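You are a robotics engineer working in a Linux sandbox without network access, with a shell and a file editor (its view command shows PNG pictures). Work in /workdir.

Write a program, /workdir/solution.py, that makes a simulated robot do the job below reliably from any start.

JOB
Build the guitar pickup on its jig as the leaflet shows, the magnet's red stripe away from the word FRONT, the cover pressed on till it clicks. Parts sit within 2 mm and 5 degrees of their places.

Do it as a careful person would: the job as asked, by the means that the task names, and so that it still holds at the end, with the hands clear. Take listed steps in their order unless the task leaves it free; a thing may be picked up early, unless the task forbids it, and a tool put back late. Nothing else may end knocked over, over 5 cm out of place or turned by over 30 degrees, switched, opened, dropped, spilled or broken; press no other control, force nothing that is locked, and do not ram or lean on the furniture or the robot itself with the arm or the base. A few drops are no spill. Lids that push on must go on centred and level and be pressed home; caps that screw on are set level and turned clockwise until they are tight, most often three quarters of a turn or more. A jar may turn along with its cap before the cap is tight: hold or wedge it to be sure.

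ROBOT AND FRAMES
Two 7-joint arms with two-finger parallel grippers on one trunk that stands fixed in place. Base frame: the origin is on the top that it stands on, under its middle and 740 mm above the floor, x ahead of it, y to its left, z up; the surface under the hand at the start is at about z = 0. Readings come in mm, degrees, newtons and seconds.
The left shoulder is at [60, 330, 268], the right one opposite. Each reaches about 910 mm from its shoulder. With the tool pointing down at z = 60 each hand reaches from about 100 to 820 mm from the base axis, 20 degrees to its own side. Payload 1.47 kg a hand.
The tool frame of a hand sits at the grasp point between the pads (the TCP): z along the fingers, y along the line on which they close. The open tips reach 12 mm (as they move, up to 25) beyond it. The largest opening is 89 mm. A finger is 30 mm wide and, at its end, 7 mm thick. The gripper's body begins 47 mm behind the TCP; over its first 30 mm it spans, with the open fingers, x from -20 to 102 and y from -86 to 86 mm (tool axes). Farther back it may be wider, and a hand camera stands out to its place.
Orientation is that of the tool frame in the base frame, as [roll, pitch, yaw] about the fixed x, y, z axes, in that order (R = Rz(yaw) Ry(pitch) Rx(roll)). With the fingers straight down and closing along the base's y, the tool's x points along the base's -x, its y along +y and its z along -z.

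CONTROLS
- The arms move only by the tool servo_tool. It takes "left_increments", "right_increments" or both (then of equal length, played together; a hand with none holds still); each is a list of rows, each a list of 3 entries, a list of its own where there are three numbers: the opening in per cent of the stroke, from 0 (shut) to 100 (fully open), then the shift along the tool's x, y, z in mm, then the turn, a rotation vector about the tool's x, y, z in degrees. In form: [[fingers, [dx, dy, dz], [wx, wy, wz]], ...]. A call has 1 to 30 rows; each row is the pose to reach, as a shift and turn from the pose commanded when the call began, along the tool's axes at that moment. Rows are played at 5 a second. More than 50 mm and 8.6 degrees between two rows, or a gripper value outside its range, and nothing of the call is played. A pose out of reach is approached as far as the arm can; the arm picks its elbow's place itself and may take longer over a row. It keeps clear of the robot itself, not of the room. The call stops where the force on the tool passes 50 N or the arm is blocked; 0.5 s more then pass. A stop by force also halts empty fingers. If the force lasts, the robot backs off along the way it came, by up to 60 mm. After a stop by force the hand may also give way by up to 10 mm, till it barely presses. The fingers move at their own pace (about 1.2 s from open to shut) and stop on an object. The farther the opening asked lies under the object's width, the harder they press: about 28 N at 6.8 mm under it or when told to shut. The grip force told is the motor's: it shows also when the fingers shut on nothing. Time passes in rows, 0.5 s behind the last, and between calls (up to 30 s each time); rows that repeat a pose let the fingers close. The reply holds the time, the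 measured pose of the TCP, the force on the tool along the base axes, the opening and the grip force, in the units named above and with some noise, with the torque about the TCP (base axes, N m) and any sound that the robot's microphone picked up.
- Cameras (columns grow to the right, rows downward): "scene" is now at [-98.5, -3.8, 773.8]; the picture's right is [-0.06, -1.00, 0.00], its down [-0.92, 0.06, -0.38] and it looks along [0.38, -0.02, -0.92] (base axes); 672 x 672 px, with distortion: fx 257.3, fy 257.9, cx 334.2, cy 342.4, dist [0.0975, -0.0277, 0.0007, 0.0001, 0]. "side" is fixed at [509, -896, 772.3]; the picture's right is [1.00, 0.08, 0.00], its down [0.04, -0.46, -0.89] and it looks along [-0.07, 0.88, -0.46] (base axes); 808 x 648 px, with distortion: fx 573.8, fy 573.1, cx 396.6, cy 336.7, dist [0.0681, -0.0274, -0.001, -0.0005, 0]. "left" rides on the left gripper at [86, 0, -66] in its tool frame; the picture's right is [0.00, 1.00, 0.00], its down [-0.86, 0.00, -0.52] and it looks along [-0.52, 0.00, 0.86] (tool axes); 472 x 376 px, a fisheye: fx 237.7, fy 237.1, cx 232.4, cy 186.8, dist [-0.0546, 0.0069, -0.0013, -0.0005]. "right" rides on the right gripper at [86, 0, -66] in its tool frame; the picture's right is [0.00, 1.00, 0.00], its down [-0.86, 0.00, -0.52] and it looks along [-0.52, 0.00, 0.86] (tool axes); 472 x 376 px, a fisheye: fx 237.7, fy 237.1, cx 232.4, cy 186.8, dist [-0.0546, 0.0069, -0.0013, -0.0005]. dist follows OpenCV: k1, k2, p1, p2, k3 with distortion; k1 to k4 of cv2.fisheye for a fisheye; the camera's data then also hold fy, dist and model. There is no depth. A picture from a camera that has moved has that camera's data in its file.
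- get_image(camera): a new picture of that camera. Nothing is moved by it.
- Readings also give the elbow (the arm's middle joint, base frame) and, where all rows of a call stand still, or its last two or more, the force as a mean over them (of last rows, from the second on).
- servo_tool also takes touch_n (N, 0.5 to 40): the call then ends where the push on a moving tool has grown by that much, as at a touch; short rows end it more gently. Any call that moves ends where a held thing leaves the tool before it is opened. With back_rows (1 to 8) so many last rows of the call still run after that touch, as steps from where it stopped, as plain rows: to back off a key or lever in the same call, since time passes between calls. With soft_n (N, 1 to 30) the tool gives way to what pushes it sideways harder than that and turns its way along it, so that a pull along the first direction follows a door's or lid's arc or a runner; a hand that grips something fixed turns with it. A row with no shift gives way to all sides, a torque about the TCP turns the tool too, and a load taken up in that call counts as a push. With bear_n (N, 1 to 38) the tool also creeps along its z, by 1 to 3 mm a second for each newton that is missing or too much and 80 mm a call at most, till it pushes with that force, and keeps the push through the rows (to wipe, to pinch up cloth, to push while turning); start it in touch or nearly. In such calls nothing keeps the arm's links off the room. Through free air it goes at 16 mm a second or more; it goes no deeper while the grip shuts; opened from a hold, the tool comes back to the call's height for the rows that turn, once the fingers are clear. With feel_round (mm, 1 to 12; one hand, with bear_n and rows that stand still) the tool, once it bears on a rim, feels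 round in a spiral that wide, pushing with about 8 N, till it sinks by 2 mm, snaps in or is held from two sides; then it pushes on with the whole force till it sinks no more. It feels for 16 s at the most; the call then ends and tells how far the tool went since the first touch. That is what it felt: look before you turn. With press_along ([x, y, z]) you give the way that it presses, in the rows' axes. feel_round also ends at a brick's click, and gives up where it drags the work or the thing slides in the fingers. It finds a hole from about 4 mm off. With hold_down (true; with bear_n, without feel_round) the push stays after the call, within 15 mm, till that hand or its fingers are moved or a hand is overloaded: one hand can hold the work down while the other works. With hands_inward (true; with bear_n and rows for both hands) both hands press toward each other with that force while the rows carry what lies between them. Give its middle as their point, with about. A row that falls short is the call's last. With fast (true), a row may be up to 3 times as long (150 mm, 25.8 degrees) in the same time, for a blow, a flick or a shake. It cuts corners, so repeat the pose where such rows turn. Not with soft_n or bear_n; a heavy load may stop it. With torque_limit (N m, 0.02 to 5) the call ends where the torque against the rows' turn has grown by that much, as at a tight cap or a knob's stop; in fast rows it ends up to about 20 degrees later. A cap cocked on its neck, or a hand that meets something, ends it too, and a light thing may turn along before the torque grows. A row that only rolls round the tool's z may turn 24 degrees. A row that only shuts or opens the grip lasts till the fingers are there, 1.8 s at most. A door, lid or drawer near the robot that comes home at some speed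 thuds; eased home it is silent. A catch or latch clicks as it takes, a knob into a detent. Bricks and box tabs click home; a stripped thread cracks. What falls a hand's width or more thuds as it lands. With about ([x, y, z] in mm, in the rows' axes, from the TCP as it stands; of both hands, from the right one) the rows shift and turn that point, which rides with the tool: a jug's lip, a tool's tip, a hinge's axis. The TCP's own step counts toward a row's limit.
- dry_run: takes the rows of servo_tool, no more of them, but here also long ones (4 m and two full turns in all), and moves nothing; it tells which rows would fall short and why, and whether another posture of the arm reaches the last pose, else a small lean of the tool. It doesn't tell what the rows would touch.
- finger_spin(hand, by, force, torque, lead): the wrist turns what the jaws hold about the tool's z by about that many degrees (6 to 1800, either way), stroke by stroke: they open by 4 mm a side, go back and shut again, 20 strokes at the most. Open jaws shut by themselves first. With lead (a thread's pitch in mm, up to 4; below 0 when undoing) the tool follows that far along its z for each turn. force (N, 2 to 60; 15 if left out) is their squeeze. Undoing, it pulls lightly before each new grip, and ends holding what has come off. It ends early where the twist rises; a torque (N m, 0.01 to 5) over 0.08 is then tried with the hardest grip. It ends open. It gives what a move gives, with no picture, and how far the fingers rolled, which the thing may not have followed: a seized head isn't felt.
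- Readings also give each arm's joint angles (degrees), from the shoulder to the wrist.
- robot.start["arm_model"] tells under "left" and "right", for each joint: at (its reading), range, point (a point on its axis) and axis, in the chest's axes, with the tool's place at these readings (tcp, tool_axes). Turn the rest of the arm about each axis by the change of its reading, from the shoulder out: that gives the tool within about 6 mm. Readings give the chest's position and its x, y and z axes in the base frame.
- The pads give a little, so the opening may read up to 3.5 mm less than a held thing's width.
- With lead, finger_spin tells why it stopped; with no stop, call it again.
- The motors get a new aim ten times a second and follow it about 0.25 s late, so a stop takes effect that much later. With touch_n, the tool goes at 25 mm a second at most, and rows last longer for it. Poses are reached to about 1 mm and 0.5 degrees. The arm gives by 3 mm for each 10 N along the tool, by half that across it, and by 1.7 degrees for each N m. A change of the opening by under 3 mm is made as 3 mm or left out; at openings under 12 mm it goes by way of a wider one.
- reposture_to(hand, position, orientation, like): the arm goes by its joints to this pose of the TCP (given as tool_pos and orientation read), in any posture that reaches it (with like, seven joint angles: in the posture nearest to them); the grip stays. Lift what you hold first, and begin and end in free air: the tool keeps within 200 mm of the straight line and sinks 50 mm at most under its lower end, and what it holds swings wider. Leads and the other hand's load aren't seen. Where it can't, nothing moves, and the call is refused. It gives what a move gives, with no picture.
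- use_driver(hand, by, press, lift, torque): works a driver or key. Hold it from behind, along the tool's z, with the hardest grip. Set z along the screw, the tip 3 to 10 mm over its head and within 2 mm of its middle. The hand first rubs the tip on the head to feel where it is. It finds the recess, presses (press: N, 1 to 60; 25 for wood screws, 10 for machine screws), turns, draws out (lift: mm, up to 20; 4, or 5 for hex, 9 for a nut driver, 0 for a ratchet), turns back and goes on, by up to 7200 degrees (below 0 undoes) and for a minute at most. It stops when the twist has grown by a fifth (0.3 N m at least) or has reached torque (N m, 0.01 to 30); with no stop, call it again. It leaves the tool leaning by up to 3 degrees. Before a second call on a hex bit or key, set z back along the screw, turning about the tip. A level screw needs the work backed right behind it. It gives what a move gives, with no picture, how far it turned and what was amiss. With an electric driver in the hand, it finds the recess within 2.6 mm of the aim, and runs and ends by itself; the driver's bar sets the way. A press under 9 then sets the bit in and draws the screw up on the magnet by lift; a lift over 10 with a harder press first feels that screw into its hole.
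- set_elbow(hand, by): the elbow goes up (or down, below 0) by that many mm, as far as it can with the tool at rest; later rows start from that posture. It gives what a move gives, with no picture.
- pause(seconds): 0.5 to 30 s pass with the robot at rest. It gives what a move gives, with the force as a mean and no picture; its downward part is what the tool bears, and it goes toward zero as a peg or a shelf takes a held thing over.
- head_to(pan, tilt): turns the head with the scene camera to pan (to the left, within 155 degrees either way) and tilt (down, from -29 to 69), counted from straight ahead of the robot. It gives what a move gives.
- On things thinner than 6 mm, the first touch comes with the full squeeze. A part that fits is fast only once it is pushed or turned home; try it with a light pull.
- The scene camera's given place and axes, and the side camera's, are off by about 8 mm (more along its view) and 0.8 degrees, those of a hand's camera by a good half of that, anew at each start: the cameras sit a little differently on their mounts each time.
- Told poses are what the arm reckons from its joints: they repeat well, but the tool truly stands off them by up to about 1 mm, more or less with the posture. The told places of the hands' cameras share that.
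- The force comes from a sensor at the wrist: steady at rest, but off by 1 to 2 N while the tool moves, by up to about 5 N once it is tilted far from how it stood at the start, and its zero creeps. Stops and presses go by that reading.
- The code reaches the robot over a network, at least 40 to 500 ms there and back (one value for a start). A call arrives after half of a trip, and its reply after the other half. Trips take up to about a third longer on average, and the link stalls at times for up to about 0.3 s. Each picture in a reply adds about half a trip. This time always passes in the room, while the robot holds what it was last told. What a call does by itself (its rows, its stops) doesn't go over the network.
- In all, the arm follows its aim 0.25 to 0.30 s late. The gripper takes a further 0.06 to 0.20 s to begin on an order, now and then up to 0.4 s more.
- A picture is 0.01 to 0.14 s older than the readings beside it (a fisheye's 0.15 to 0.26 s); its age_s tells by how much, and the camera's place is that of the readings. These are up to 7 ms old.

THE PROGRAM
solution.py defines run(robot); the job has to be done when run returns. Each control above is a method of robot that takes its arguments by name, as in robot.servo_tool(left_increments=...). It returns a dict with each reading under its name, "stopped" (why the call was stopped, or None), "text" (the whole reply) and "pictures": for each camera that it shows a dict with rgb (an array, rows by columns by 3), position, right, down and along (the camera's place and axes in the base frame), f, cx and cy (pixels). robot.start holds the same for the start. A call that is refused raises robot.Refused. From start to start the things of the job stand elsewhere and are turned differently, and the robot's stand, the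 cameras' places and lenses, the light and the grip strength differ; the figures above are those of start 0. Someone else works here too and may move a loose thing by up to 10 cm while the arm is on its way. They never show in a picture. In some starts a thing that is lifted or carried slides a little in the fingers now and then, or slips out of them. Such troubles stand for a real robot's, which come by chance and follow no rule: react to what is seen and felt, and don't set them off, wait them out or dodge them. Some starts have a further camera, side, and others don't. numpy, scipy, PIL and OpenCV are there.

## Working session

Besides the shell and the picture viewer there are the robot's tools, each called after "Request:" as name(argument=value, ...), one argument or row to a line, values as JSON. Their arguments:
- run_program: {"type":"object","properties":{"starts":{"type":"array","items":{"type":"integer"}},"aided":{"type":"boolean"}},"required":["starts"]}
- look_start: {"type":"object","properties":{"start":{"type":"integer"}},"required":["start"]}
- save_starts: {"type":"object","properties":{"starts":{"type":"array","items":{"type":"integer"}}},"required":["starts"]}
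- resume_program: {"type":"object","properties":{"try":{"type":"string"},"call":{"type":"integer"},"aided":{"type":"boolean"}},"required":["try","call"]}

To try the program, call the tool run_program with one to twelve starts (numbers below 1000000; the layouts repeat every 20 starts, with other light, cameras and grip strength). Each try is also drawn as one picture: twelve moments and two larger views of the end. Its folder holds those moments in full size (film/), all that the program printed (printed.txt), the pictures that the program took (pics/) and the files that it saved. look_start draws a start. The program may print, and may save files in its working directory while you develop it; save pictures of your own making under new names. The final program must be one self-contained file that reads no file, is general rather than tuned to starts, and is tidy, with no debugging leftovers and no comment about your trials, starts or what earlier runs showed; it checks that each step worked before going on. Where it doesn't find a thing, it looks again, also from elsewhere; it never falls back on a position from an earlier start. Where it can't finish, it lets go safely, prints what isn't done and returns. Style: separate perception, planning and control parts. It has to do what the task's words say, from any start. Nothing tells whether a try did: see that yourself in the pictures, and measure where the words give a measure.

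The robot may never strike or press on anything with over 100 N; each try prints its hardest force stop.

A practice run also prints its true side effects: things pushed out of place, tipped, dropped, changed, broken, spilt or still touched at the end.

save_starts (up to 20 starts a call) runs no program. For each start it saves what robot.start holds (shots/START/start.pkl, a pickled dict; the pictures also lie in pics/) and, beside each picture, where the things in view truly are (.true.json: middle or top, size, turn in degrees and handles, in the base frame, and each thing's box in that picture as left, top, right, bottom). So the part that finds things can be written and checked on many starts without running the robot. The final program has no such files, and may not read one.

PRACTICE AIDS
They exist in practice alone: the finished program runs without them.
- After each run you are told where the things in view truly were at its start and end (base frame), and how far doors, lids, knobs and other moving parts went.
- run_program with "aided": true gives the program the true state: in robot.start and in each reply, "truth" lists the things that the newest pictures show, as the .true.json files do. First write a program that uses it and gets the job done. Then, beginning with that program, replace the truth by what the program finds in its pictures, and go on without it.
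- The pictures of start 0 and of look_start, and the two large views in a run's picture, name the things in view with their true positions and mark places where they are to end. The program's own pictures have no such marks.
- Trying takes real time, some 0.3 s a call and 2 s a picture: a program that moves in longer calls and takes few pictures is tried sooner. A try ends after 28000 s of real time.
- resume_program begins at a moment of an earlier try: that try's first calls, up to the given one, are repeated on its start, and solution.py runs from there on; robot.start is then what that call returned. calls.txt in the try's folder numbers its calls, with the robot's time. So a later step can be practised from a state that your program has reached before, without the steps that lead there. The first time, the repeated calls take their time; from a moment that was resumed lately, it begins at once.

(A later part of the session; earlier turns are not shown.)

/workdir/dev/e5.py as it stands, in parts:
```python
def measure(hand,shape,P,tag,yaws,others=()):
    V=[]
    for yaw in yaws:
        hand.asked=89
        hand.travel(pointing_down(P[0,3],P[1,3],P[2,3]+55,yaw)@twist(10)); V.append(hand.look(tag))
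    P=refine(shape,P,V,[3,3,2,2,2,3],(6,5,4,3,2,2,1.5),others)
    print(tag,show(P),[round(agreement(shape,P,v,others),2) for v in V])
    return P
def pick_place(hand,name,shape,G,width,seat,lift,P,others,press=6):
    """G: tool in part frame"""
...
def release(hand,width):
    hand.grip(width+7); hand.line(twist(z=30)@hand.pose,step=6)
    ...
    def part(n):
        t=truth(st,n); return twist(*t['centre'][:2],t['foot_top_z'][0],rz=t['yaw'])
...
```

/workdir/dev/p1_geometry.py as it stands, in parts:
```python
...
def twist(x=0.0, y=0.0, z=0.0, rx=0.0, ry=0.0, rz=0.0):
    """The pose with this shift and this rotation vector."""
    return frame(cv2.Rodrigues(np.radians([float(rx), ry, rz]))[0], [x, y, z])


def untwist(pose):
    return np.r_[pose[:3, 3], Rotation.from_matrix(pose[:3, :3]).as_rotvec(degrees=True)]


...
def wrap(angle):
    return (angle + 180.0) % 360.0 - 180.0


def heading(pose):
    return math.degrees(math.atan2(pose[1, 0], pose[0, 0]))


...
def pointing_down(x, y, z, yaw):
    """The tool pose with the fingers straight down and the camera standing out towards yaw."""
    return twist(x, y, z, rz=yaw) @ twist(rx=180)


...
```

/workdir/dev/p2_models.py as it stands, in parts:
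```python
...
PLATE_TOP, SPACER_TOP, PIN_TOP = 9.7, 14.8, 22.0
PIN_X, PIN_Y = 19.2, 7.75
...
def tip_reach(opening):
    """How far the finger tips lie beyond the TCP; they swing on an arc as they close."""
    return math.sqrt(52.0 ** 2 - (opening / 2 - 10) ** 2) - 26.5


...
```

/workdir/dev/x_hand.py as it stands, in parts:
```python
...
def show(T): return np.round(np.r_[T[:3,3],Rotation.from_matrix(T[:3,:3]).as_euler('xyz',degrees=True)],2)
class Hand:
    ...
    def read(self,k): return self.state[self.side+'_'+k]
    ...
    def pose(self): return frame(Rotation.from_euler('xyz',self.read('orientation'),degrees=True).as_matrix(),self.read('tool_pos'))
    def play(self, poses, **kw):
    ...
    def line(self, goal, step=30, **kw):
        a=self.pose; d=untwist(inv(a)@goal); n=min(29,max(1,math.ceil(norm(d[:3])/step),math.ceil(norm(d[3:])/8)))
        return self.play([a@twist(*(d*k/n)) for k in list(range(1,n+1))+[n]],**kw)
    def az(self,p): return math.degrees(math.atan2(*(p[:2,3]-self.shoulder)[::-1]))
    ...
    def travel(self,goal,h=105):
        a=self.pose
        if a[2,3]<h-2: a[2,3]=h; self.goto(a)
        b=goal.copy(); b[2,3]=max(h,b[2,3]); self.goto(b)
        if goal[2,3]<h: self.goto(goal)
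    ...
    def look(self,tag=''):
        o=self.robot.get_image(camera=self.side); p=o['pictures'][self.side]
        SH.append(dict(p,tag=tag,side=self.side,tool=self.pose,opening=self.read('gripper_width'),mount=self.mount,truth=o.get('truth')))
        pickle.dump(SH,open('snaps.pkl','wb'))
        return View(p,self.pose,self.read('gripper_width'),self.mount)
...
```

```bash
cd /workdir; cat dev/p2_models.py dev/p3_vision.py
```

```text
# ======================================================================================== the things
# Each frame has x along the thing, z up and its origin under the middle. The jig's FRONT is at its -y.

BOARD_TOP = 9.0
JIG_BODY, JIG_PAD = 17.5, 26.0
PLATE_TOP, SPACER_TOP, PIN_TOP = 9.7, 14.8, 22.0
PIN_X, PIN_Y = 19.2, 7.75
BOBBIN_TOP = 10.3
SIGNS = (-1, 1)


def jig_shape():
    shape = Shape(2.5)
    shape.prism(rectangle(130, 80), 0, JIG_BODY, crease=True)
    shape.solid(rectangle(48, 26), JIG_BODY, JIG_PAD)
    shape.rim(rectangle(48, 26), JIG_PAD, Shape.UP, crease=True)
    return shape


def baseplate_shape():
    shape = Shape()
    shape.prism(rounded(60, 32, 2.5, 2), PLATE_TOP - 1.2, PLATE_TOP)
    for end in SIGNS:
        shape.prism(rectangle(13, 12, 36 * end), 0, 1.2)
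        shape.mark(circle(1.6, 36.5 * end, 0), 0.9)
        shape.solid(rectangle(1.2, 12, 29.4 * end), 0, PLATE_TOP)
        for side in SIGNS:
            shape.prism(rectangle(12.9, 8.6, 20.55 * end, 10.2 * side), PLATE_TOP, SPACER_TOP, crease=True)
            shape.prism(circle(1.15, PIN_X * end, PIN_Y * side), SPACER_TOP, PIN_TOP - 1.5)
    return shape


def magnet_shape():
    shape = Shape()
    shape.prism(rectangle(50, 10.6), 0, 5)
    shape.mark(rectangle(47.5, 4.6, 0, 2.8), 5)
    return shape


def bobbin_shape():
    shape = Shape()
    flange, coil = rounded(58, 15, 7.5, 6), rounded(56, 13, 6.5, 6)
    shape.prism(flange, 0, 1.2)
    shape.prism(coil, 1.2, BOBBIN_TOP - 1.2)
    shape.prism(flange, BOBBIN_TOP - 1.2, BOBBIN_TOP)
    for pole in range(6):
        shape.mark(circle(2.1, 9.6 * (pole - 2.5), 0), BOBBIN_TOP + 0.4)
    return shape


def cover_shape():
    shape = Shape(1.5)
    outside, inside, window = rounded(64, 36, 3.3, 3), rounded(61.4, 33, 2, 2), rounded(55.8, 26.6, 3, 3)
    shape.rim(outside, 18.6, Shape.UP)
    shape.rim(outside, 0, -Shape.UP)
    shape.uprights(outside, 0, 18.6)
    shape.rim(window, 18.6, Shape.UP, True, -Shape.outward(window))
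    shape.rim(inside, 0, -Shape.UP, False, -Shape.outward(inside))
    for side in SIGNS:
        shape.solid(rectangle(59, 1.4, 0, 17.3 * side), 0, 18.6)
        shape.solid(rectangle(1.2, 31, 31.4 * side, 0), 0, 18.6)
        shape.solid(rectangle(60, 4.5, 0, 15.7 * side), 17.6, 18.6)
        shape.solid(rectangle(3.9, 32, 30 * side, 0), 17.6, 18.6)
    return shape


def tip_reach(opening):
    """How far the finger tips lie beyond the TCP; they swing on an arc as they close."""
    return math.sqrt(52.0 ** 2 - (opening / 2 - 10) ** 2) - 26.5


def hand_boxes(opening):
    """The hand as boxes (low corner, high corner) in the tool frame."""
    tip, pad = tip_reach(opening), opening / 2
    boxes = [((-26, -58, -80), (26, 58, -47)), ((-39, -58, -125), (39, 58, -80)), ((-45, -45, -290), (45, 45, -125)),
             ((-63, -20, -122), (-39, 20, -78)), ((66, -17, -100), (103, 17, -55)), ((39, -7, -125), (70, 7, -85))]
    finger = [((-15, pad, tip - 44), (15, pad + 7, tip)), ((-9, pad + 7, tip - 44), (9, pad + 15, tip - 10)),
              ((-15, pad, -47), (15, pad + 26, tip - 40)), ((-9, pad, -85), (9, max(62, pad + 42), -42))]
    for (x0, y0, z0), (x1, y1, z1) in finger:
        boxes += [((x0, y0, z0), (x1, y1, z1)), ((x0, -y1, z0), (x1, -y0, z1))]
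    return np.array(boxes, float)


def hand_shape(opening, margin):
    """What of the hand can hide things from its own camera."""
    shape = Shape()
    for low, high in hand_boxes(opening):
        if high[0] < 40:
            shape.solid(rectangle(*(high - low + 2 * margin)[:2], *(high + low)[:2] / 2), low[2], high[2] + margin)
    return shape


# ======================================================================================== perception

class View:
    """One picture with the camera that took it."""

    def __init__(self, picture, tool=None, opening=None, mount=None):
        self.image = picture["rgb"].astype(np.float32)
        axes = np.column_stack([picture["right"], picture["down"], picture["along"]])
        self.told = frame(Rotation.from_matrix(axes).as_matrix(), picture["position"])
        self.focal = np.array([picture["f"], picture.get("fy", picture["f"])])
        self.centre = np.array([picture["cx"], picture["cy"]])
        self.dist = np.asarray(picture.get("dist", np.zeros(4)))
        self.fisheye = picture.get("model") == "fisheye"
        self.tool, self.opening = tool, opening
        self.mount = np.eye(4) if mount is None else mount

    @property
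    def camera(self):
        return self.told @ self.mount

    def pixels(self, points):
        """Pixels of points given in the camera's frame."""
        radius = np.hypot(points[..., 0], points[..., 1]) + 1e-9
        if self.fisheye:
            ray, terms = np.arctan2(radius, points[..., 2]), self.dist[:4]
        else:
            ray, terms = np.minimum(radius / np.maximum(points[..., 2], 1e-3), 2.2), self.dist[:2]
        bent = ray * np.polyval([*terms[::-1], 1.0], ray * ray)
        return points[..., :2] * (bent / radius)[..., None] * self.focal + self.centre

    def project(self, points):
        return self.pixels(apply(inv(self.camera), points))

    def sample(self, pixels, image=None):
        pixels = np.atleast_3d(pixels.T).T.astype(np.float32)
        return cv2.remap(self.image if image is None else image, pixels[..., 0], pixels[..., 1], cv2.INTER_CUBIC)

    def sees(self, points, others=(), margin=1.0):
        """Which points lie in the picture, hidden neither by the hand nor by the other (shape, pose) pairs."""
        pixels = self.project(points)
        seen = (pixels > 4).all(1) & (pixels < np.array(self.image.shape[1::-1]) - 5).all(1)
        if self.fisheye:
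            seen &= norm(pixels - self.centre, axis=1) < 0.97 * self.focal[0]
        if self.tool is not None:
            others = [*others, (hand_shape(self.opening, margin), self.tool)]
        for shape, pose in others:
            seen[seen] = ~shape.hides(apply(inv(pose), points[seen]), apply(inv(pose), self.camera[:3, 3]))
        return seen

    def outline(self, shape, pose, others=()):
        """The shape's edge points that show: their indices, pixels and normals in the picture."""
        index = np.flatnonzero(shape.showing(apply(inv(pose), self.camera[:3, 3])))
        index = index[self.sees(apply(pose, shape.points[index]), others)]
        pixels = self.project(apply(pose, shape.points[index]))
        along = self.project(apply(pose, shape.points[index] + 0.1 * shape.tangents[index])) - pixels
        return index, pixels, along[:, ::-1] * [-1, 1] / (norm(along, axis=1)[:, None] + 1e-9)

    def edges(self, shape, pose, reach, others=()):
        """Looks up to reach pixels across each showing edge point for the picture's edge."""
        index, pixels, normals = self.outline(shape, pose, others)
        if not len(index):
            return Edges(index, pixels, normals, np.zeros(0), np.zeros(0))
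        steps = np.arange(-reach - 1, reach + 1.01, 0.5)
        across = pixels[:, None] + steps[:, None] * normals[:, None]
        along = (normals[:, ::-1] * [1, -1])[:, None]
        profile = sum(self.sample(across + side * along) for side in (-1, 0, 1)) / 3
        slope = norm(profile[:, 2:] - profile[:, :-2], axis=2)
        before, here, after, steps = slope[:, :-2], slope[:, 1:-1], slope[:, 2:], steps[2:-2]
        merit = np.where((here >= before) & (here > after) & (here > 6), np.sqrt(here), 0)
        merit = merit * np.exp(-(steps / reach) ** 2)
        best = np.arange(len(index)), merit.argmax(1)
        bend = np.minimum(before[best] - 2 * here[best] + after[best], -1e-6)
        offset = steps[best[1]] + np.clip(0.25 * (before[best] - after[best]) / bend, -0.25, 0.25)
        weight = np.where(merit[best] > 0, np.minimum(here[best] / 25, 1), 0)
        return Edges(index, pixels + offset[:, None] * normals, normals, offset, weight)


@dataclass
class Edges:
    """Edges found in a picture for the points of a shape."""
    index: np.ndarray
    pixels: np.ndarray
    normals: np.ndarray
    offset: np.ndarray
    weight: np.ndarray

    def misfit(self, view, shape, in_camera):
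        return ((view.pixels(apply(in_camera, shape.points[self.index])) - self.pixels) * self.normals).sum(1)


def solve(misfit, weight, guess, spread, reach):
    """Robust least squares for parameters that are expected within spread of zero."""
    spread = np.asarray(spread, float)
    for _ in range(3):
        error = misfit(guess)
        slope = np.stack([(misfit(guess + 0.01 * unit) - error) / 0.01 for unit in np.eye(len(guess))], 1)
        trusted = slope * (weight / (1 + (error / max(reach / 4, 0.45)) ** 2))[:, None]
        guess = guess - np.linalg.solve(trusted.T @ slope + np.diag(spread ** -2), trusted.T @ error + guess / spread ** 2)
    return guess


def refine(shape, pose, views, spread, reaches=(4, 3, 2, 2, 1.5), others=()):
    """The pose near the given one at which the shape's edges best match those in the views."""
    change = np.zeros(6)
    for reach in reaches:
        found = [view.edges(shape, pose @ twist(*change), reach, others) for view in views]
        in_cameras = [inv(view.camera) @ pose for view in views]

        def misfit(trial):
            moved = twist(*trial)
            return np.concatenate([e.misfit(v, shape, c @ moved) for e, v, c in zip(found, views, in_cameras)])

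        change = solve(misfit, np.concatenate([e.weight for e in found]), change, spread, reach)
    return pose @ twist(*change)


def agreement(shape, pose, view, others=()):
    """The share of the shape's showing edge points that lie on an edge of the picture."""
    found = view.edges(shape, pose, 2.5, others)
    return float(((abs(found.offset) < 0.9) & (found.weight > 0)).sum() / max(len(found.index), 30))


def calibrate(shape, pose, views):
    """Finds how the camera sits on its mount, and the jig's pose, from views of the jig at a known height."""
    spread = [20, 20, 0.01, 0.3, 0.3, 5] + [8, 8, 12, 1, 1, 1]
    change = np.zeros(12)
    for reach in (14, 12, 9, 7, 5, 4, 3, 2, 2, 1.5):
        found = [view.edges(shape, pose @ twist(*change[:6]), reach) for view in views]

        def misfit(trial):
            moved, mount = pose @ twist(*trial[:6]), twist(*trial[6:])
            return np.concatenate([e.misfit(v, shape, inv(v.told @ mount) @ moved) for e, v in zip(found, views)])

        change = solve(misfit, np.concatenate([e.weight for e in found]), change, spread, reach)
        for view in views:
            view.mount = twist(*change[6:])
    return pose @ twist(*change[:6]), twist(*change[6:])
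```

```bash
cd /workdir; cat dev/x_hand.py dev/e5.py; cat dev/mont.py; cat runs/007_start19/printed.txt
```

```text
import pickle
np.set_printoptions(suppress=True,precision=2,linewidth=200)
SH=[]
def show(T): return np.round(np.r_[T[:3,3],Rotation.from_matrix(T[:3,:3]).as_euler('xyz',degrees=True)],2)
class Hand:
    def __init__(self, robot, side):
        self.robot, self.side, self.state = robot, side, robot.start
        self.asked=89.; self.mount=None; self.shoulder=np.array([60,330 if side=='left' else -330])
    def read(self,k): return self.state[self.side+'_'+k]
    @property
    def pose(self): return frame(Rotation.from_euler('xyz',self.read('orientation'),degrees=True).as_matrix(),self.read('tool_pos'))
    def play(self, poses, **kw):
        here=inv(self.pose)
        rows=[]
        for p in poses:
            d=untwist(here@p); rows.append([min(100,max(0,self.asked/0.889)),list(d[:3]),list(d[3:])])
        self.state=self.robot.servo_tool(**{self.side+'_increments':rows},**kw)
        for k in self.state:
            if 'sound' in k or 'hear' in k: print('SOUND',k,self.state[k])
        return self.state['stopped']
    def line(self, goal, step=30, **kw):
        a=self.pose; d=untwist(inv(a)@goal); n=min(29,max(1,math.ceil(norm(d[:3])/step),math.ceil(norm(d[3:])/8)))
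        return self.play([a@twist(*(d*k/n)) for k in list(range(1,n+1))+[n]],**kw)
    def az(self,p): return math.degrees(math.atan2(*(p[:2,3]-self.shoulder)[::-1]))
    def goto(self, goal):
        a=self.pose; y0=self.az(a)+wrap(heading(a)-self.az(a)); y1=self.az(goal)+wrap(heading(goal)-self.az(goal))
        n=max(1,math.ceil(abs(y1-y0)/8),math.ceil(norm(goal[:3,3]-a[:3,3])/35))
        P=[pointing_down(*(a[:3,3]+(goal[:3,3]-a[:3,3])*k/n),y0+(y1-y0)*k/n) for k in range(1,n+1)]
        while P:
            s=self.play(P[:20]+([P[-1]] if len(P)<=20 else [])); P=P[20:]
            if s: print('STOP',s)
    def travel(self,goal,h=105):
        a=self.pose
        if a[2,3]<h-2: a[2,3]=h; self.goto(a)
        b=goal.copy(); b[2,3]=max(h,b[2,3]); self.goto(b)
        if goal[2,3]<h: self.goto(goal)
    def grip(self,w):
        self.asked=w; p=self.pose; self.play([p]*6)
        print(' grip',w,self.read('gripper_width'),self.read('gripper_force'),self.read('force'))
    def creep(self, goal, step=1.5, touch=None, gain=0.6, log=True):
        for _ in range(30):
            a=self.pose; d=untwist(inv(a)@goal); left=d[2]
            if left<0.7: return None
            d*=gain; d[2]=left/max(1,round(left/step-0.2))
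            s=self.play([a@twist(*d)],**({'touch_n':touch} if touch else {}))
            if log: print('   creep',untwist(inv(goal)@self.pose),self.read('force'),self.read('gripper_width'),(s or '')[:70])
            if s: return s
    def look(self,tag=''):
        o=self.robot.get_image(camera=self.side); p=o['pictures'][self.side]
        SH.append(dict(p,tag=tag,side=self.side,tool=self.pose,opening=self.read('gripper_width'),mount=self.mount,truth=o.get('truth')))
        pickle.dump(SH,open('snaps.pkl','wb'))
        return View(p,self.pose,self.read('gripper_width'),self.mount)
def truth(state,name):
    for t in state['truth']:
        if t['name']==name: return t
def calib(hand,J):
    s=1 if hand.side=='right' else -1
    x,y=J[:2,3]
    hand.asked=32; hand.travel(pointing_down(x,y,70,90*s))
    hand.line(pointing_down(x,y,52,90*s),step=1.5,touch_n=3)
    z=hand.pose[2,3]-tip_reach(32); print('pad z',z, hand.read('force'))
    hand.asked=89; J=J.copy(); J[2,3]=z-JIG_PAD
    V=[]
    for yaw,back,side,h in [(90,20,0,85),(90,-40,0,170),(180,15,0,85),(140,0,70,150),(45,0,-50,130),(0,15,0,85)]:
        hand.travel(pointing_down(x,y,h,yaw*s)@twist(back,side),85); V.append(hand.look('cal'))
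    J,hand.mount=calibrate(jig_shape(),J,V)
    print(hand.side,'jig',show(J),'mount',show(hand.mount),[round(agreement(jig_shape(),J,v),2) for v in V])
    hand.jig=J
def measure(hand,shape,P,tag,yaws,others=()):
    V=[]
    for yaw in yaws:
        hand.asked=89
        hand.travel(pointing_down(P[0,3],P[1,3],P[2,3]+55,yaw)@twist(10)); V.append(hand.look(tag))
    P=refine(shape,P,V,[3,3,2,2,2,3],(6,5,4,3,2,2,1.5),others)
    print(tag,show(P),[round(agreement(shape,P,v,others),2) for v in V])
    return P
def pick_place(hand,name,shape,G,width,seat,lift,P,others,press=6):
    """G: tool in part frame"""
    goal=P@G; hand.asked=width+10
    hand.travel(twist(z=25)@goal); hand.line(twist(z=4)@goal); hand.creep(goal,2,touch=5)
    hand.grip(width-8)
    held=inv(hand.pose)@P; print('held0',show(inv(held)))
    hand.line(twist(z=15)@hand.pose,step=5); print(' lifted',hand.read('gripper_width'),hand.read('force'))
    hand.travel(twist(z=lift+8)@seat@inv(held))
    v=hand.look(name+' held')
    H=refine(shape,hand.pose@held,[v],[2,2,.5,1,1,3]); held=inv(hand.pose)@H
    print('held1',show(inv(held)),agreement(shape,H,v),'free',show(inv(inv(hand.pose)@refine(shape,H,[v],[5,5,5,5,5,5]))))
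    goal=seat@inv(held)
    hand.line(twist(z=lift+4)@goal)
    s=hand.creep(twist(z=-3)@goal,touch=press)
    print('seat err',untwist(inv(seat)@hand.pose@held)); print([l for l in hand.state['text'].split('\n') if not l.startswith(('left','right','chest','head'))])
    hand.look(name+' seated')
    return held
def release(hand,width):
    hand.grip(width+7); hand.line(twist(z=30)@hand.pose,step=6)
def run(robot):
    st=robot.start
    L,R=Hand(robot,'left'),Hand(robot,'right')
    def part(n):
        t=truth(st,n); return twist(*t['centre'][:2],t['foot_top_z'][0],rz=t['yaw'])
    J=part('pickup jig')
    park={L:pointing_down(330,440,280,-90),R:pointing_down(330,-440,280,90)}
    L.goto(park[L]); calib(R,J); R.travel(park[R]); calib(L,J)
    plate,mag,bob,cov=baseplate_shape(),magnet_shape(),bobbin_shape(),cover_shape()
    P=part('pickup baseplate'); yaw=heading(P)
    P=measure(L,plate,P,'plate',[yaw-45,yaw])
    held=pick_place(L,'plate',plate,pointing_down(0,0,4+tip_reach(31),0),32,L.jig@twist(z=JIG_BODY),9,P,[])
    release(L,32)
    B=measure(L,plate,L.jig@twist(z=JIG_BODY),'plate on jig',[-90,-150]); rel=inv(L.jig)@B; print('plate in jig',show(rel))
    P=measure(L,mag,part('bar magnet'),'magnet',[45,90])
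    pick_place(L,'magnet',mag,pointing_down(0,0,2+tip_reach(10),0),11,L.jig@rel@twist(z=PLATE_TOP),6,P,[],3)
    release(L,11)
    M=measure(L,mag,L.jig@rel@twist(z=PLATE_TOP),'magnet on jig',[-90,-150],[(plate,B)]); print('magnet in plate',show(inv(B)@M))
    L.travel(park[L])
import sys,pickle,cv2,numpy as np
def montage(ims,cols,scale=1,out='/workdir/v/a.png',bgr=False):
    ims=[cv2.resize(np.ascontiguousarray(i),None,fx=scale,fy=scale,interpolation=cv2.INTER_CUBIC) for i in ims]
    h=max(i.shape[0] for i in ims); w=max(i.shape[1] for i in ims)
    ims=[np.pad(i,((0,h-i.shape[0]),(0,w-i.shape[1]),(0,0))) for i in ims]
    while len(ims)%cols: ims.append(np.zeros_like(ims[0]))
    g=np.vstack([np.hstack(ims[i:i+cols]) for i in range(0,len(ims),cols)])
    cv2.imwrite(out,g if bgr else g[...,::-1])
if __name__=='__main__':
    S=pickle.load(open(sys.argv[1]+'/snaps.pkl','rb'))
    idx=eval(sys.argv[2]); cols=int(sys.argv[3]); sc=float(sys.argv[4])
    crop=eval(sys.argv[5]) if len(sys.argv)>5 else (0,376,0,472)
    montage([S[i]['rgb'][crop[0]:crop[1],crop[2]:crop[3]][::-1,::-1] for i in idx],cols,sc,sys.argv[6] if len(sys.argv)>6 else '/workdir/v/a.png')
pad z 27.547313719420174 [0.0, -0.1, 0.1]
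right jig [296.34  -9.96   1.55   0.4    0.47 -90.12] mount [-0.87 -3.33 19.22  1.71  0.71  0.16] [0.66, 0.69, 0.56, 0.84, 0.99, 0.33]
pad z 26.74731371942017 [0.1, -0.4, 0.6]
left jig [295.43 -10.51   0.75   0.32   0.07 -89.89] mount [-0.59 -7.16 -0.43 -0.76 -0.34  0.01] [0.93, 0.81, 0.87, 0.98, 0.89, 0.94]
plate [157.79  94.83  -1.88   1.29  -5.67 -85.33] [0.39, 0.48]
   creep [ 0.36 -0.14 -2.1   0.03  0.03 -0.23] [-1.7, -0.4, 1.4] 42.1 
   creep [ 0.06  0.09 -0.22  0.03  0.03 -0.23] [-1.5, 0.2, 1.6] 42.1 
 grip 24 31.6 26.7 [-0.1, -0.1, 0.6]
held0 [ -0.12  -0.07  29.65 179.98  -0.04  -0.27]
 lifted 31.6 [-0.1, 0.0, 0.3]
held1 [   0.84   -0.27   30.11 -179.9     0.35    0.12] 0.4292929292929293 free [   2.91   -1.2    32.82 -177.64   -0.92   -0.15]
   creep [  0.38  -0.01 -14.65   0.08  -0.17   0.34] [0.0, 0.0, 0.1] 31.6 
   creep [ -0.01  -0.21 -13.55  -0.03   0.42  -0.17] [-1.0, 1.4, 2.2] 31.6 
   creep [  0.19  -0.21 -13.45   0.17   0.22  -0.07] [-1.5, 2.6, 5.9] 31.6 
   creep [  0.19  -0.61 -13.44  -0.12   0.22   0.13] [-1.9, 2.1, 7.6] 31.6 
   creep [  0.3   -0.19 -11.95  -0.13   0.32   0.03] [-1.3, 3.3, 9.7] 31.6 
   creep [  0.1   -0.39 -11.45  -0.02   0.22   0.13] [-1.7, 3.6, 11.4] 31.6 
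   creep [-0.18 -0.17 -8.95  0.07 -0.08 -0.16] [-1.3, 3.1, 10.3] 31.6 
   creep [-0.37 -0.36 -7.44  0.07 -0.28 -0.16] [-1.2, 4.7, 11.3] 31.6 
   creep [-0.27 -0.36 -7.34  0.07 -0.38 -0.16] [-1.8, 5.3, 13.2] 31.6 
   creep [-0.17 -0.26 -7.54  0.17 -0.38 -0.06] [-0.2, 0.9, 2.0] 31.6 stopped in row 1 (left hand): the force on the tool changed by as much
seat err [-0.32  0.32  4.55  0.17  0.38  0.06]
['t: 119.1', "stopped in row 1 (left hand): the force on the tool changed by as much as was asked; the commanded pose now lies on the row's line, as far along as the tool got"]
 grip 39 38.2 0.1 [0.0, -0.3, 0.5]
plate on jig [295.32 -10.14  19.26   1.23   0.69 -89.79] [0.76, 0.9]
plate in jig [-0.39 -0.01 18.51  0.9   0.62  0.1 ]
magnet [340.61 129.99  15.99  -0.27  -0.22  89.75] [0.31, 0.74]
   creep [ 0.02 -0.77 -1.55 -0.03  0.28  0.05] [-0.3, 0.1, 0.6] 20.7 
   creep [-0.08  0.22 -0.65  0.07 -0.22  0.05] [0.1, -0.1, 0.7] 20.7 
 grip 3 10.9 17.5 [0.2, 0.0, 0.8]
held0 [ -0.08  -0.32  28.01 179.97   0.22  -0.05]
 lifted 10.9 [0.0, 0.4, 0.0]
held1 [  0.03   0.05  27.97 179.98  -0.15   0.8 ] 0.6956521739130435 free [   0.77    0.     29.31 -179.95   -1.27    0.68]
   creep [  0.55  -0.41 -13.18   0.18   0.03   0.11] [0.4, -0.1, 0.6] 10.9 stopped in row 1 (left hand): the force on the tool changed by as much
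seat err [ 0.56  0.45 10.18  0.19 -0.03 -0.11]
['t: 180.9', "stopped in row 1 (left hand): the force on the tool changed by as much as was asked; the commanded pose now lies on the row's line, as far along as the tool got"]
 grip 18 18.3 0.1 [0.1, -0.4, 1.4]
magnet on jig [294.57 -10.46  28.46  -0.56   0.52 -90.14] [0.89, 0.87]
magnet in plate [ 0.2  -0.55  9.22 -1.79 -0.18 -0.35]
```

```bash
cd /workdir; python3 -c "
import pickle
S=pickle.load(open('runs/007_start19/snaps.pkl','rb'))
for i,s in enumerate(S): print(i,s['tag'],s['side'],s['tool'][:3,3].round(1),s['opening'])
"; python3 dev/mont.py runs/007_start19 "list(range(12,24))" 4 1 "(0,376,0,472)" v/a.png; cat shots/19/pics/000_scene.true.json | head -c 3000
```

```text
0 cal right [294.6  10.9  84.8] 88.9
1 cal right [296.1 -51.2 169.8] 88.9
2 cal right [279.6  -9.7  85. ] 88.9
3 cal right [339.6  44.1 150. ] 88.9
4 cal right [259.6  24.5 129.8] 88.9
5 cal right [310.6 -10.5  84.9] 88.9
6 cal left [294.9 -29.6  84.9] 88.9
7 cal left [295.   29.8 169.5] 88.9
8 cal left [281.  -10.2  85.1] 88.9
9 cal left [249.1  43.9 149.7] 88.9
10 cal left [330.9  25.2 131. ] 88.9
11 cal left [309.  -10.3  84.7] 88.9
12 plate left [151.4  88.7  54.6] 88.9
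13 plate left [157.6  86.1  54.8] 88.9
14 plate held left [294.6 -10.   65.1] 31.6
15 plate seated left [295.1 -11.3  52.9] 31.6
16 plate on jig left [294.6 -20.3  73.4] 88.9
17 plate on jig left [286.9 -14.5  73.3] 88.9
18 magnet left [347.7 137.   72.1] 88.9
19 magnet left [340.3 140.4  71.6] 88.9
20 magnet held left [294.3 -10.3  69.9] 10.9
21 magnet seated left [294.7 -11.3  67.1] 10.9
22 magnet on jig left [294.3 -20.5  84. ] 88.9
23 magnet on jig left [286.2 -15.   83.7] 88.9
{"time_s": 0.0, "things": [{"name": "pickup baseplate", "centre": [157.0, 96.0, 11.0], "size": [85.0, 32.0, 22.0], "yaw": -85.0, "tilt": 0, "foot_top_z": [0.0, 22.0], "box": [277, 376, 306, 391]}, {"name": "bar magnet", "centre": [340.0, 130.0, 20.0], "size": [50.0, 11.0, 5.0], "yaw": 90.0, "tilt": 0, "foot_top_z": [17.0, 22.0], "box": [269, 327, 284, 333]}, {"name": "black coil bobbin", "centre": [446.0, 56.0, 6.0], "size": [58.0, 15.0, 11.0], "yaw": 145.0, "tilt": 0, "foot_top_z": [0.0, 11.0], "box": [292, 296, 302, 310]}, {"name": "cream coil bobbin", "centre": [201.0, -10.0, 15.0], "size": [58.0, 15.0, 11.0], "yaw": -123.0, "tilt": 0, "foot_top_z": [9.0, 20.0], "box": [315, 359, 333, 370]}, {"name": "pickup cover", "centre": [293.0, -150.0, 19.0], "size": [64.0, 36.0, 19.0], "yaw": -90.0, "tilt": 0, "foot_top_z": [9.0, 28.0], "box": [352, 324, 374, 339]}, {"name": "pickup jig", "centre": [295.0, -10.0, 22.0], "size": [130.0, 80.0, 26.0], "yaw": -90.0, "tilt": 0, "foot_top_z": [9.0, 35.0], "box": [299, 323, 342, 352]}, {"name": "guitar pickup leaflet", "centre": [600.0, 64.0, 133.0], "size": [420.0, 193.0, 265.0], "yaw": -90.0, "tilt": 0, "foot_top_z": [0.0, 265.0], "box": [200, 182, 351, 298]}, {"name": "pickup work board", "centre": [295.0, -10.0, 9.0], "size": [420.0, 220.0, 17.0], "yaw":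 -90.0, "tilt": 0, "foot_top_z": [0.0, 17.0], "box": [255, 302, 391, 381]}, {"name": "blue pedal lead", "centre": [314.0, 453.0, 4.0], "corners": [[240.0, 432.0, 7.0], [366.0, 433.0, 3.0], [370.0, 476.0, 3.0], [240.0, 474.0, 7.0]], "top_z": 7.0, "box": [162, 335, 186, 375]}, {"name": "blue patch plug", "centre": [205.0, 432.0, 7.0], "size": [14.0, 14.0, 70.0], "yaw": -90.0, "tilt": 90, "foot_top_z": [0.0, 14.0], "box": [173, 373, 180, 393]}, {"name": "drum pad set volume knob", "centre": [811.0, -270.0, 84.0], "handles": [[811.0, -270.0, 86.0]], "moves": "turns", "axis": [0.0, 0.0, -1.0], "pivot": [811.0, -270.0, 75.0], "now": 0.0, "shut_open": [0.0, 270.0]}, {"name": "yellow pedal lead", "centre": [314.0, -473.0, 4.0], "corners": [[240.0, -494.0, 7.0], [370.0, -497.0, 3.0], [369.0, -450.0, 3.0], [240.0, -452.0, 7.0]], "top_z": 7.0, "box": [442, 299, 471, 334]}, {"name": "blue patch plug", "centre": [205.0, 474.0, 7.0], "size": [14.0, 14.0, 70.0], "yaw": -90.0, "tilt": 90, "foot_top_z": [0.0, 14.0], "box": [158, 375, 165, 387]}]}
```

View /workdir/v/a.png

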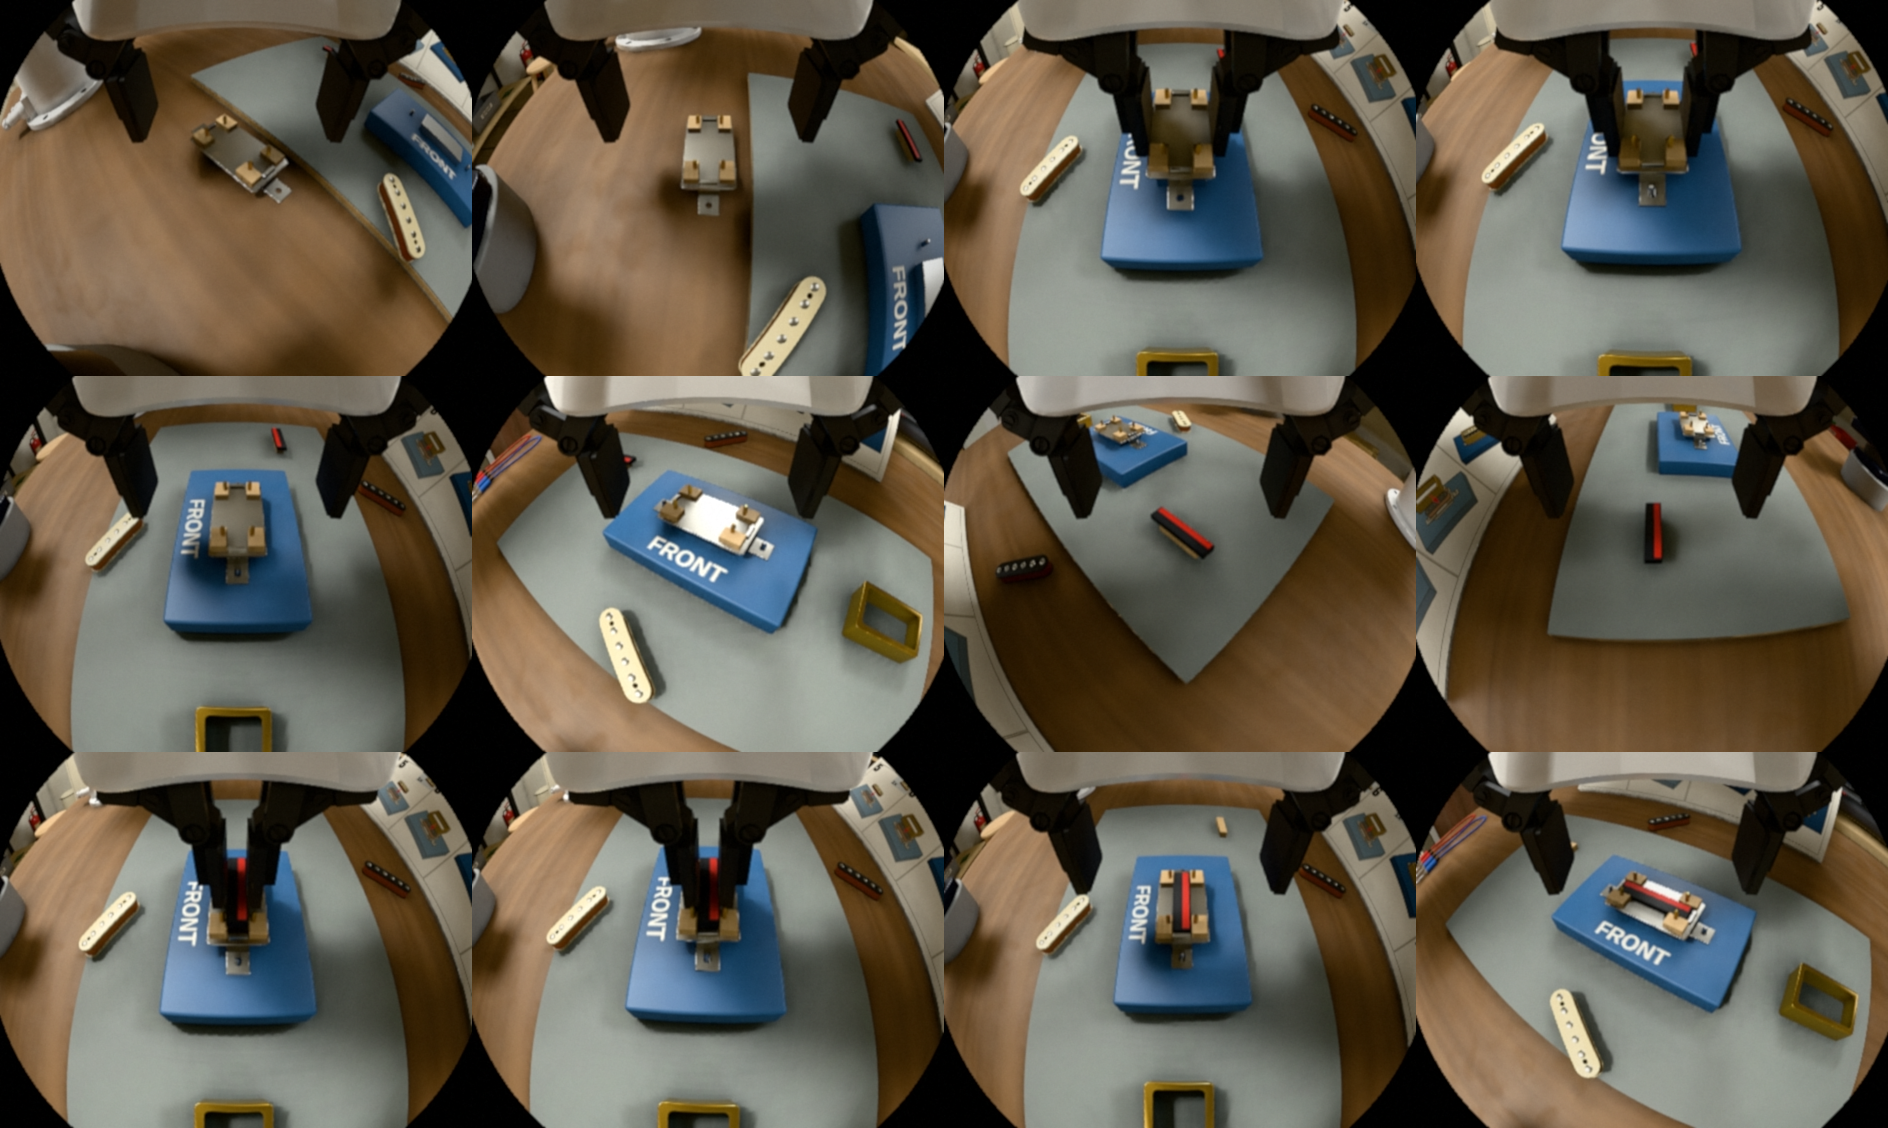

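View /workdir/start0/pics/000_scene.png

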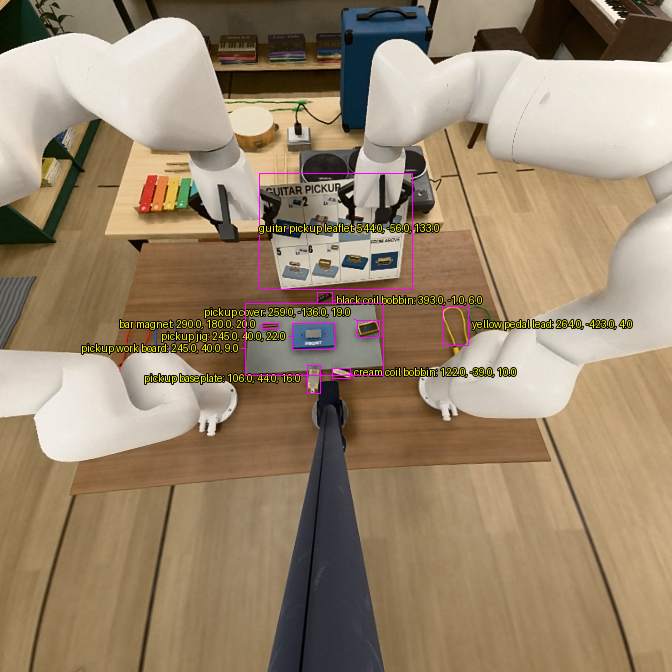

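```bash
cd /workdir; python3 - <<'E'
s=open('dev/x_hand.py').read()
s=s.replace("""    hand.asked=32; hand.travel(pointing_down(x,y,70,90*s))
    hand.line(pointing_down(x,y,52,90*s),step=1.5,touch_n=3)
    z=hand.pose[2,3]-tip_reach(32); print('pad z',z, hand.read('force'))""","""    hand.asked=20; hand.travel(pointing_down(x,y,70,180))
    st=hand.line(pointing_down(x,y,52,180),step=1.5,touch_n=3)
    z=hand.pose[2,3]-tip_reach(20); print('pad z',z, hand.read('force'),st)""")
s=s.replace("[(90,20,0,85),(90,-40,0,170),(180,15,0,85),(140,0,70,150),(45,0,-50,130),(0,15,0,85)]","[(180,15,0,85),(140,0,70,150),(90,20,0,85),(90,-40,0,170),(45,0,-50,130),(0,15,0,85)]")
s=s.replace("""        for k in self.state:
            if 'sound' in k or 'hear' in k: print('SOUND',k,self.state[k])
""","""        extra=[l for l in self.state['text'].split('\\n') if not l.startswith(('left','right','chest','head','t:','stopped'))]
        if extra: print('EXTRA',extra,[k for k in self.state if not k.startswith(('left','right'))])
""")
open('dev/x_hand.py','w').write(s)
s=open('dev/e5.py').read()
s=s.replace("""    L.travel(park[L])
""","")
s+="""    for name,side in (('black coil bobbin',-1),('cream coil bobbin',1)):
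        P=part(name)
        yaw=heading(P)+90
        if abs(wrap(yaw-L.az(P)))>100: P=P@twist(rz=180); yaw+=180
        P=measure(L,bob,P,name,[yaw-45,yaw])
        G=pointing_down(0,5,1+tip_reach(57),90)
        seat=L.jig@rel@twist(0,PIN_Y*side,SPACER_TOP,rz=0 if side>0 else 180)
        pick_place(L,name,bob,G,58,seat,9,P,[],5)
        release(L,58)
        M=measure(L,bob,seat,'bobbin on jig',[-90,-150],[(plate,B)]); print('bobbin in plate',show(inv(B)@M))
    L.travel(park[L])
    P=part('pickup cover')@twist(rz=180)
    P=measure(R,cov,P,'cover',[45,90])
    seat=R.jig@rel@twist(z=7.5,rz=180)
    held=pick_place(R,'cover',cov,pointing_down(0,0,7+tip_reach(35),0),36,seat,19,P,[],8)
    for n in (12,20,30):
        s=R.play([R.pose]*6,bear_n=n); print('bear',n,untwist(inv(seat)@R.pose@held),R.read('force'),s)
    R.look('pressed')
    release(R,36)
    M=measure(R,cov,seat,'cover on jig',[90,150]); print('cover in plate',show(inv(R.jig@rel)@M))
    R.travel(park[R])
"""
open('dev/e6.py','w').write(s)
E
cat dev/p1_geometry.py dev/p2_models.py dev/p3_vision.py dev/x_hand.py dev/e6.py > solution.py
```

```text
(no output)
```

Request:
run_program(
  starts=[19],
  aided=true,
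)

```text
start 19: the program ran to its end; ended at 434 s after 271 calls; force stops 1, the hardest at 51 N; side effects: none; picture: runs/008_start19/film.png
truly, at the start (base frame, mm): pickup baseplate middle [157.0, 96.0, 11.0], turned -85.0 degrees; bar magnet middle [340.0, 130.0, 20.0], turned 90.0 degrees; black coil bobbin middle [446.0, 56.0, 6.0], turned 145.0 degrees; cream coil bobbin middle [201.0, -10.0, 15.0], turned -123.0 degrees; pickup cover middle [293.0, -150.0, 19.0], turned -90.0 degrees; pickup jig middle [295.0, -10.0, 22.0], turned -90.0 degrees; guitar pickup leaflet middle [600.0, 64.0, 133.0], turned -90.0 degrees; pickup work board middle [295.0, -10.0, 9.0], turned -90.0 degrees; blue pedal lead middle [314.0, 453.0, 4.0]; blue patch plug middle [205.0, 432.0, 7.0], turned -90.0 degrees; drum pad set volume knob middle [811.0, -270.0, 84.0], turned to 0.0 degrees (shut 0.0, open 270.0); yellow pedal lead middle [314.0, -473.0, 4.0]; blue patch plug middle [205.0, 474.0, 7.0], turned -90.0 degrees
truly, at the end (base frame, mm): pickup baseplate middle [295.0, -10.0, 38.0], turned -90.0 degrees; bar magnet middle [296.0, -10.0, 39.0], turned -90.0 degrees; black coil bobbin middle [295.0, -9.0, 49.0], turned 90.0 degrees; cream coil bobbin middle [324.0, -10.0, 33.0], turned -99.0 degrees; pickup cover middle [295.0, -9.0, 43.0], turned -91.0 degrees; blue pedal lead middle [314.0, 453.0, 4.0]; yellow pedal lead middle [314.0, -473.0, 4.0]; red pedal lead middle [314.0, 537.0, 4.0]; blue patch plug middle [205.0, 432.0, 7.0], turned -90.0 degrees; blue patch plug middle [205.0, 474.0, 7.0], turned -90.0 degrees; yellow patch plug middle [205.0, -452.0, 7.0], turned -90.0 degrees; green pedal lead middle [314.0, -557.0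, 4.0]; yellow patch plug middle [205.0, -494.0, 7.0], turned -90.0 degrees; red patch plug middle [205.0, 516.0, 7.0], turned -90.0 degrees; green patch plug middle [205.0, -536.0, 7.0], turned -90.0 degrees; red patch plug middle [205.0, 558.0, 7.0], turned -90.0 degrees
truly, parts that move: drum pad set volume knob turns from 0 (shut) to 270 (open) degrees: 0 at the start, 0 to 0 on the way, 0 at the end
ow lies on the row's line, as far along as the tool got"]
EXTRA ['stops so far: 1, the hardest at 51 N'] ['stopped', 'text', 't', 'chest position', 'chest axes', 'head pan, tilt', 'stops so far', 'truth', 'pictures']
bear 12 [ 1.22 -0.06  2.24 -0.26  0.61 -0.18] [-2.6, -3.6, 12.1] None
EXTRA ['stops so far: 1, the hardest at 51 N'] ['stopped', 'text', 't', 'chest position', 'chest axes', 'head pan, tilt', 'stops so far', 'truth', 'pictures']
bear 20 [ 2.04 -0.03  1.22  0.14  0.2  -0.09] [-4.6, -6.2, 20.9] None
EXTRA ['stops so far: 1, the hardest at 51 N'] ['stopped', 'text', 't', 'chest position', 'chest axes', 'head pan, tilt', 'stops so far', 'truth', 'pictures']
bear 30 [ 3.45 -0.17 -4.49 -0.06  0.1  -0.19] [-4.3, -5.1, 22.7] None
EXTRA ['stops so far: 1, the hardest at 51 N'] ['stopped', 'text', 't', 'chest position', 'chest axes', 'head pan, tilt', 'stops so far', 'truth', 'pictures']
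 grip 43 42.5 0.0 [0.6, -0.5, -0.4]
EXTRA ['stops so far: 1, the hardest at 51 N'] ['stopped', 'text', 't', 'chest position', 'chest axes', 'head pan, tilt', 'stops so far', 'truth', 'pictures']
EXTRA ['stops so far: 1, the hardest at 51 N'] ['stopped', 'text', 't', 'chest position', 'chest axes', 'head pan, tilt', 'stops so far', 'truth', 'pictures']
EXTRA ['stops so far: 1, the hardest at 51 N'] ['stopped', 'text', 't', 'chest position', 'chest axes', 'head pan, tilt', 'stops so far', 'truth', 'pictures']
EXTRA ['stops so far: 1, the hardest at 51 N'] ['stopped', 'text', 't', 'chest position', 'chest axes', 'head pan, tilt', 'stops so far', 'truth', 'pictures']
EXTRA ['stops so far: 1, the hardest at 51 N'] ['stopped', 'text', 't', 'chest position', 'chest axes', 'head pan, tilt', 'stops so far', 'truth', 'pictures']
EXTRA ['stops so far: 1, the hardest at 51 N'] ['stopped', 'text', 't', 'chest position', 'chest axes', 'head pan, tilt', 'stops so far', 'truth', 'pictures']
EXTRA ['stops so far: 1, the hardest at 51 N'] ['stopped', 'text', 't', 'chest position', 'chest axes', 'head pan, tilt', 'stops so far', 'truth', 'pictures']
cover on jig [296.75 -10.31  33.77  -0.84   8.75  89.14] [0.86, 0.82]
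cover in plate [ -0.07  -0.17   5.95  -0.16   9.2  179.07]
EXTRA ['stops so far: 1, the hardest at 51 N'] ['stopped', 'text', 't', 'chest position', 'chest axes', 'head pan, tilt', 'stops so far', 'truth', 'pictures']
EXTRA ['stops so far: 1, the hardest at 51 N'] ['stopped', 'text', 't', 'chest position', 'chest axes', 'head pan, tilt', 'stops so far', 'truth', 'pictures']
```

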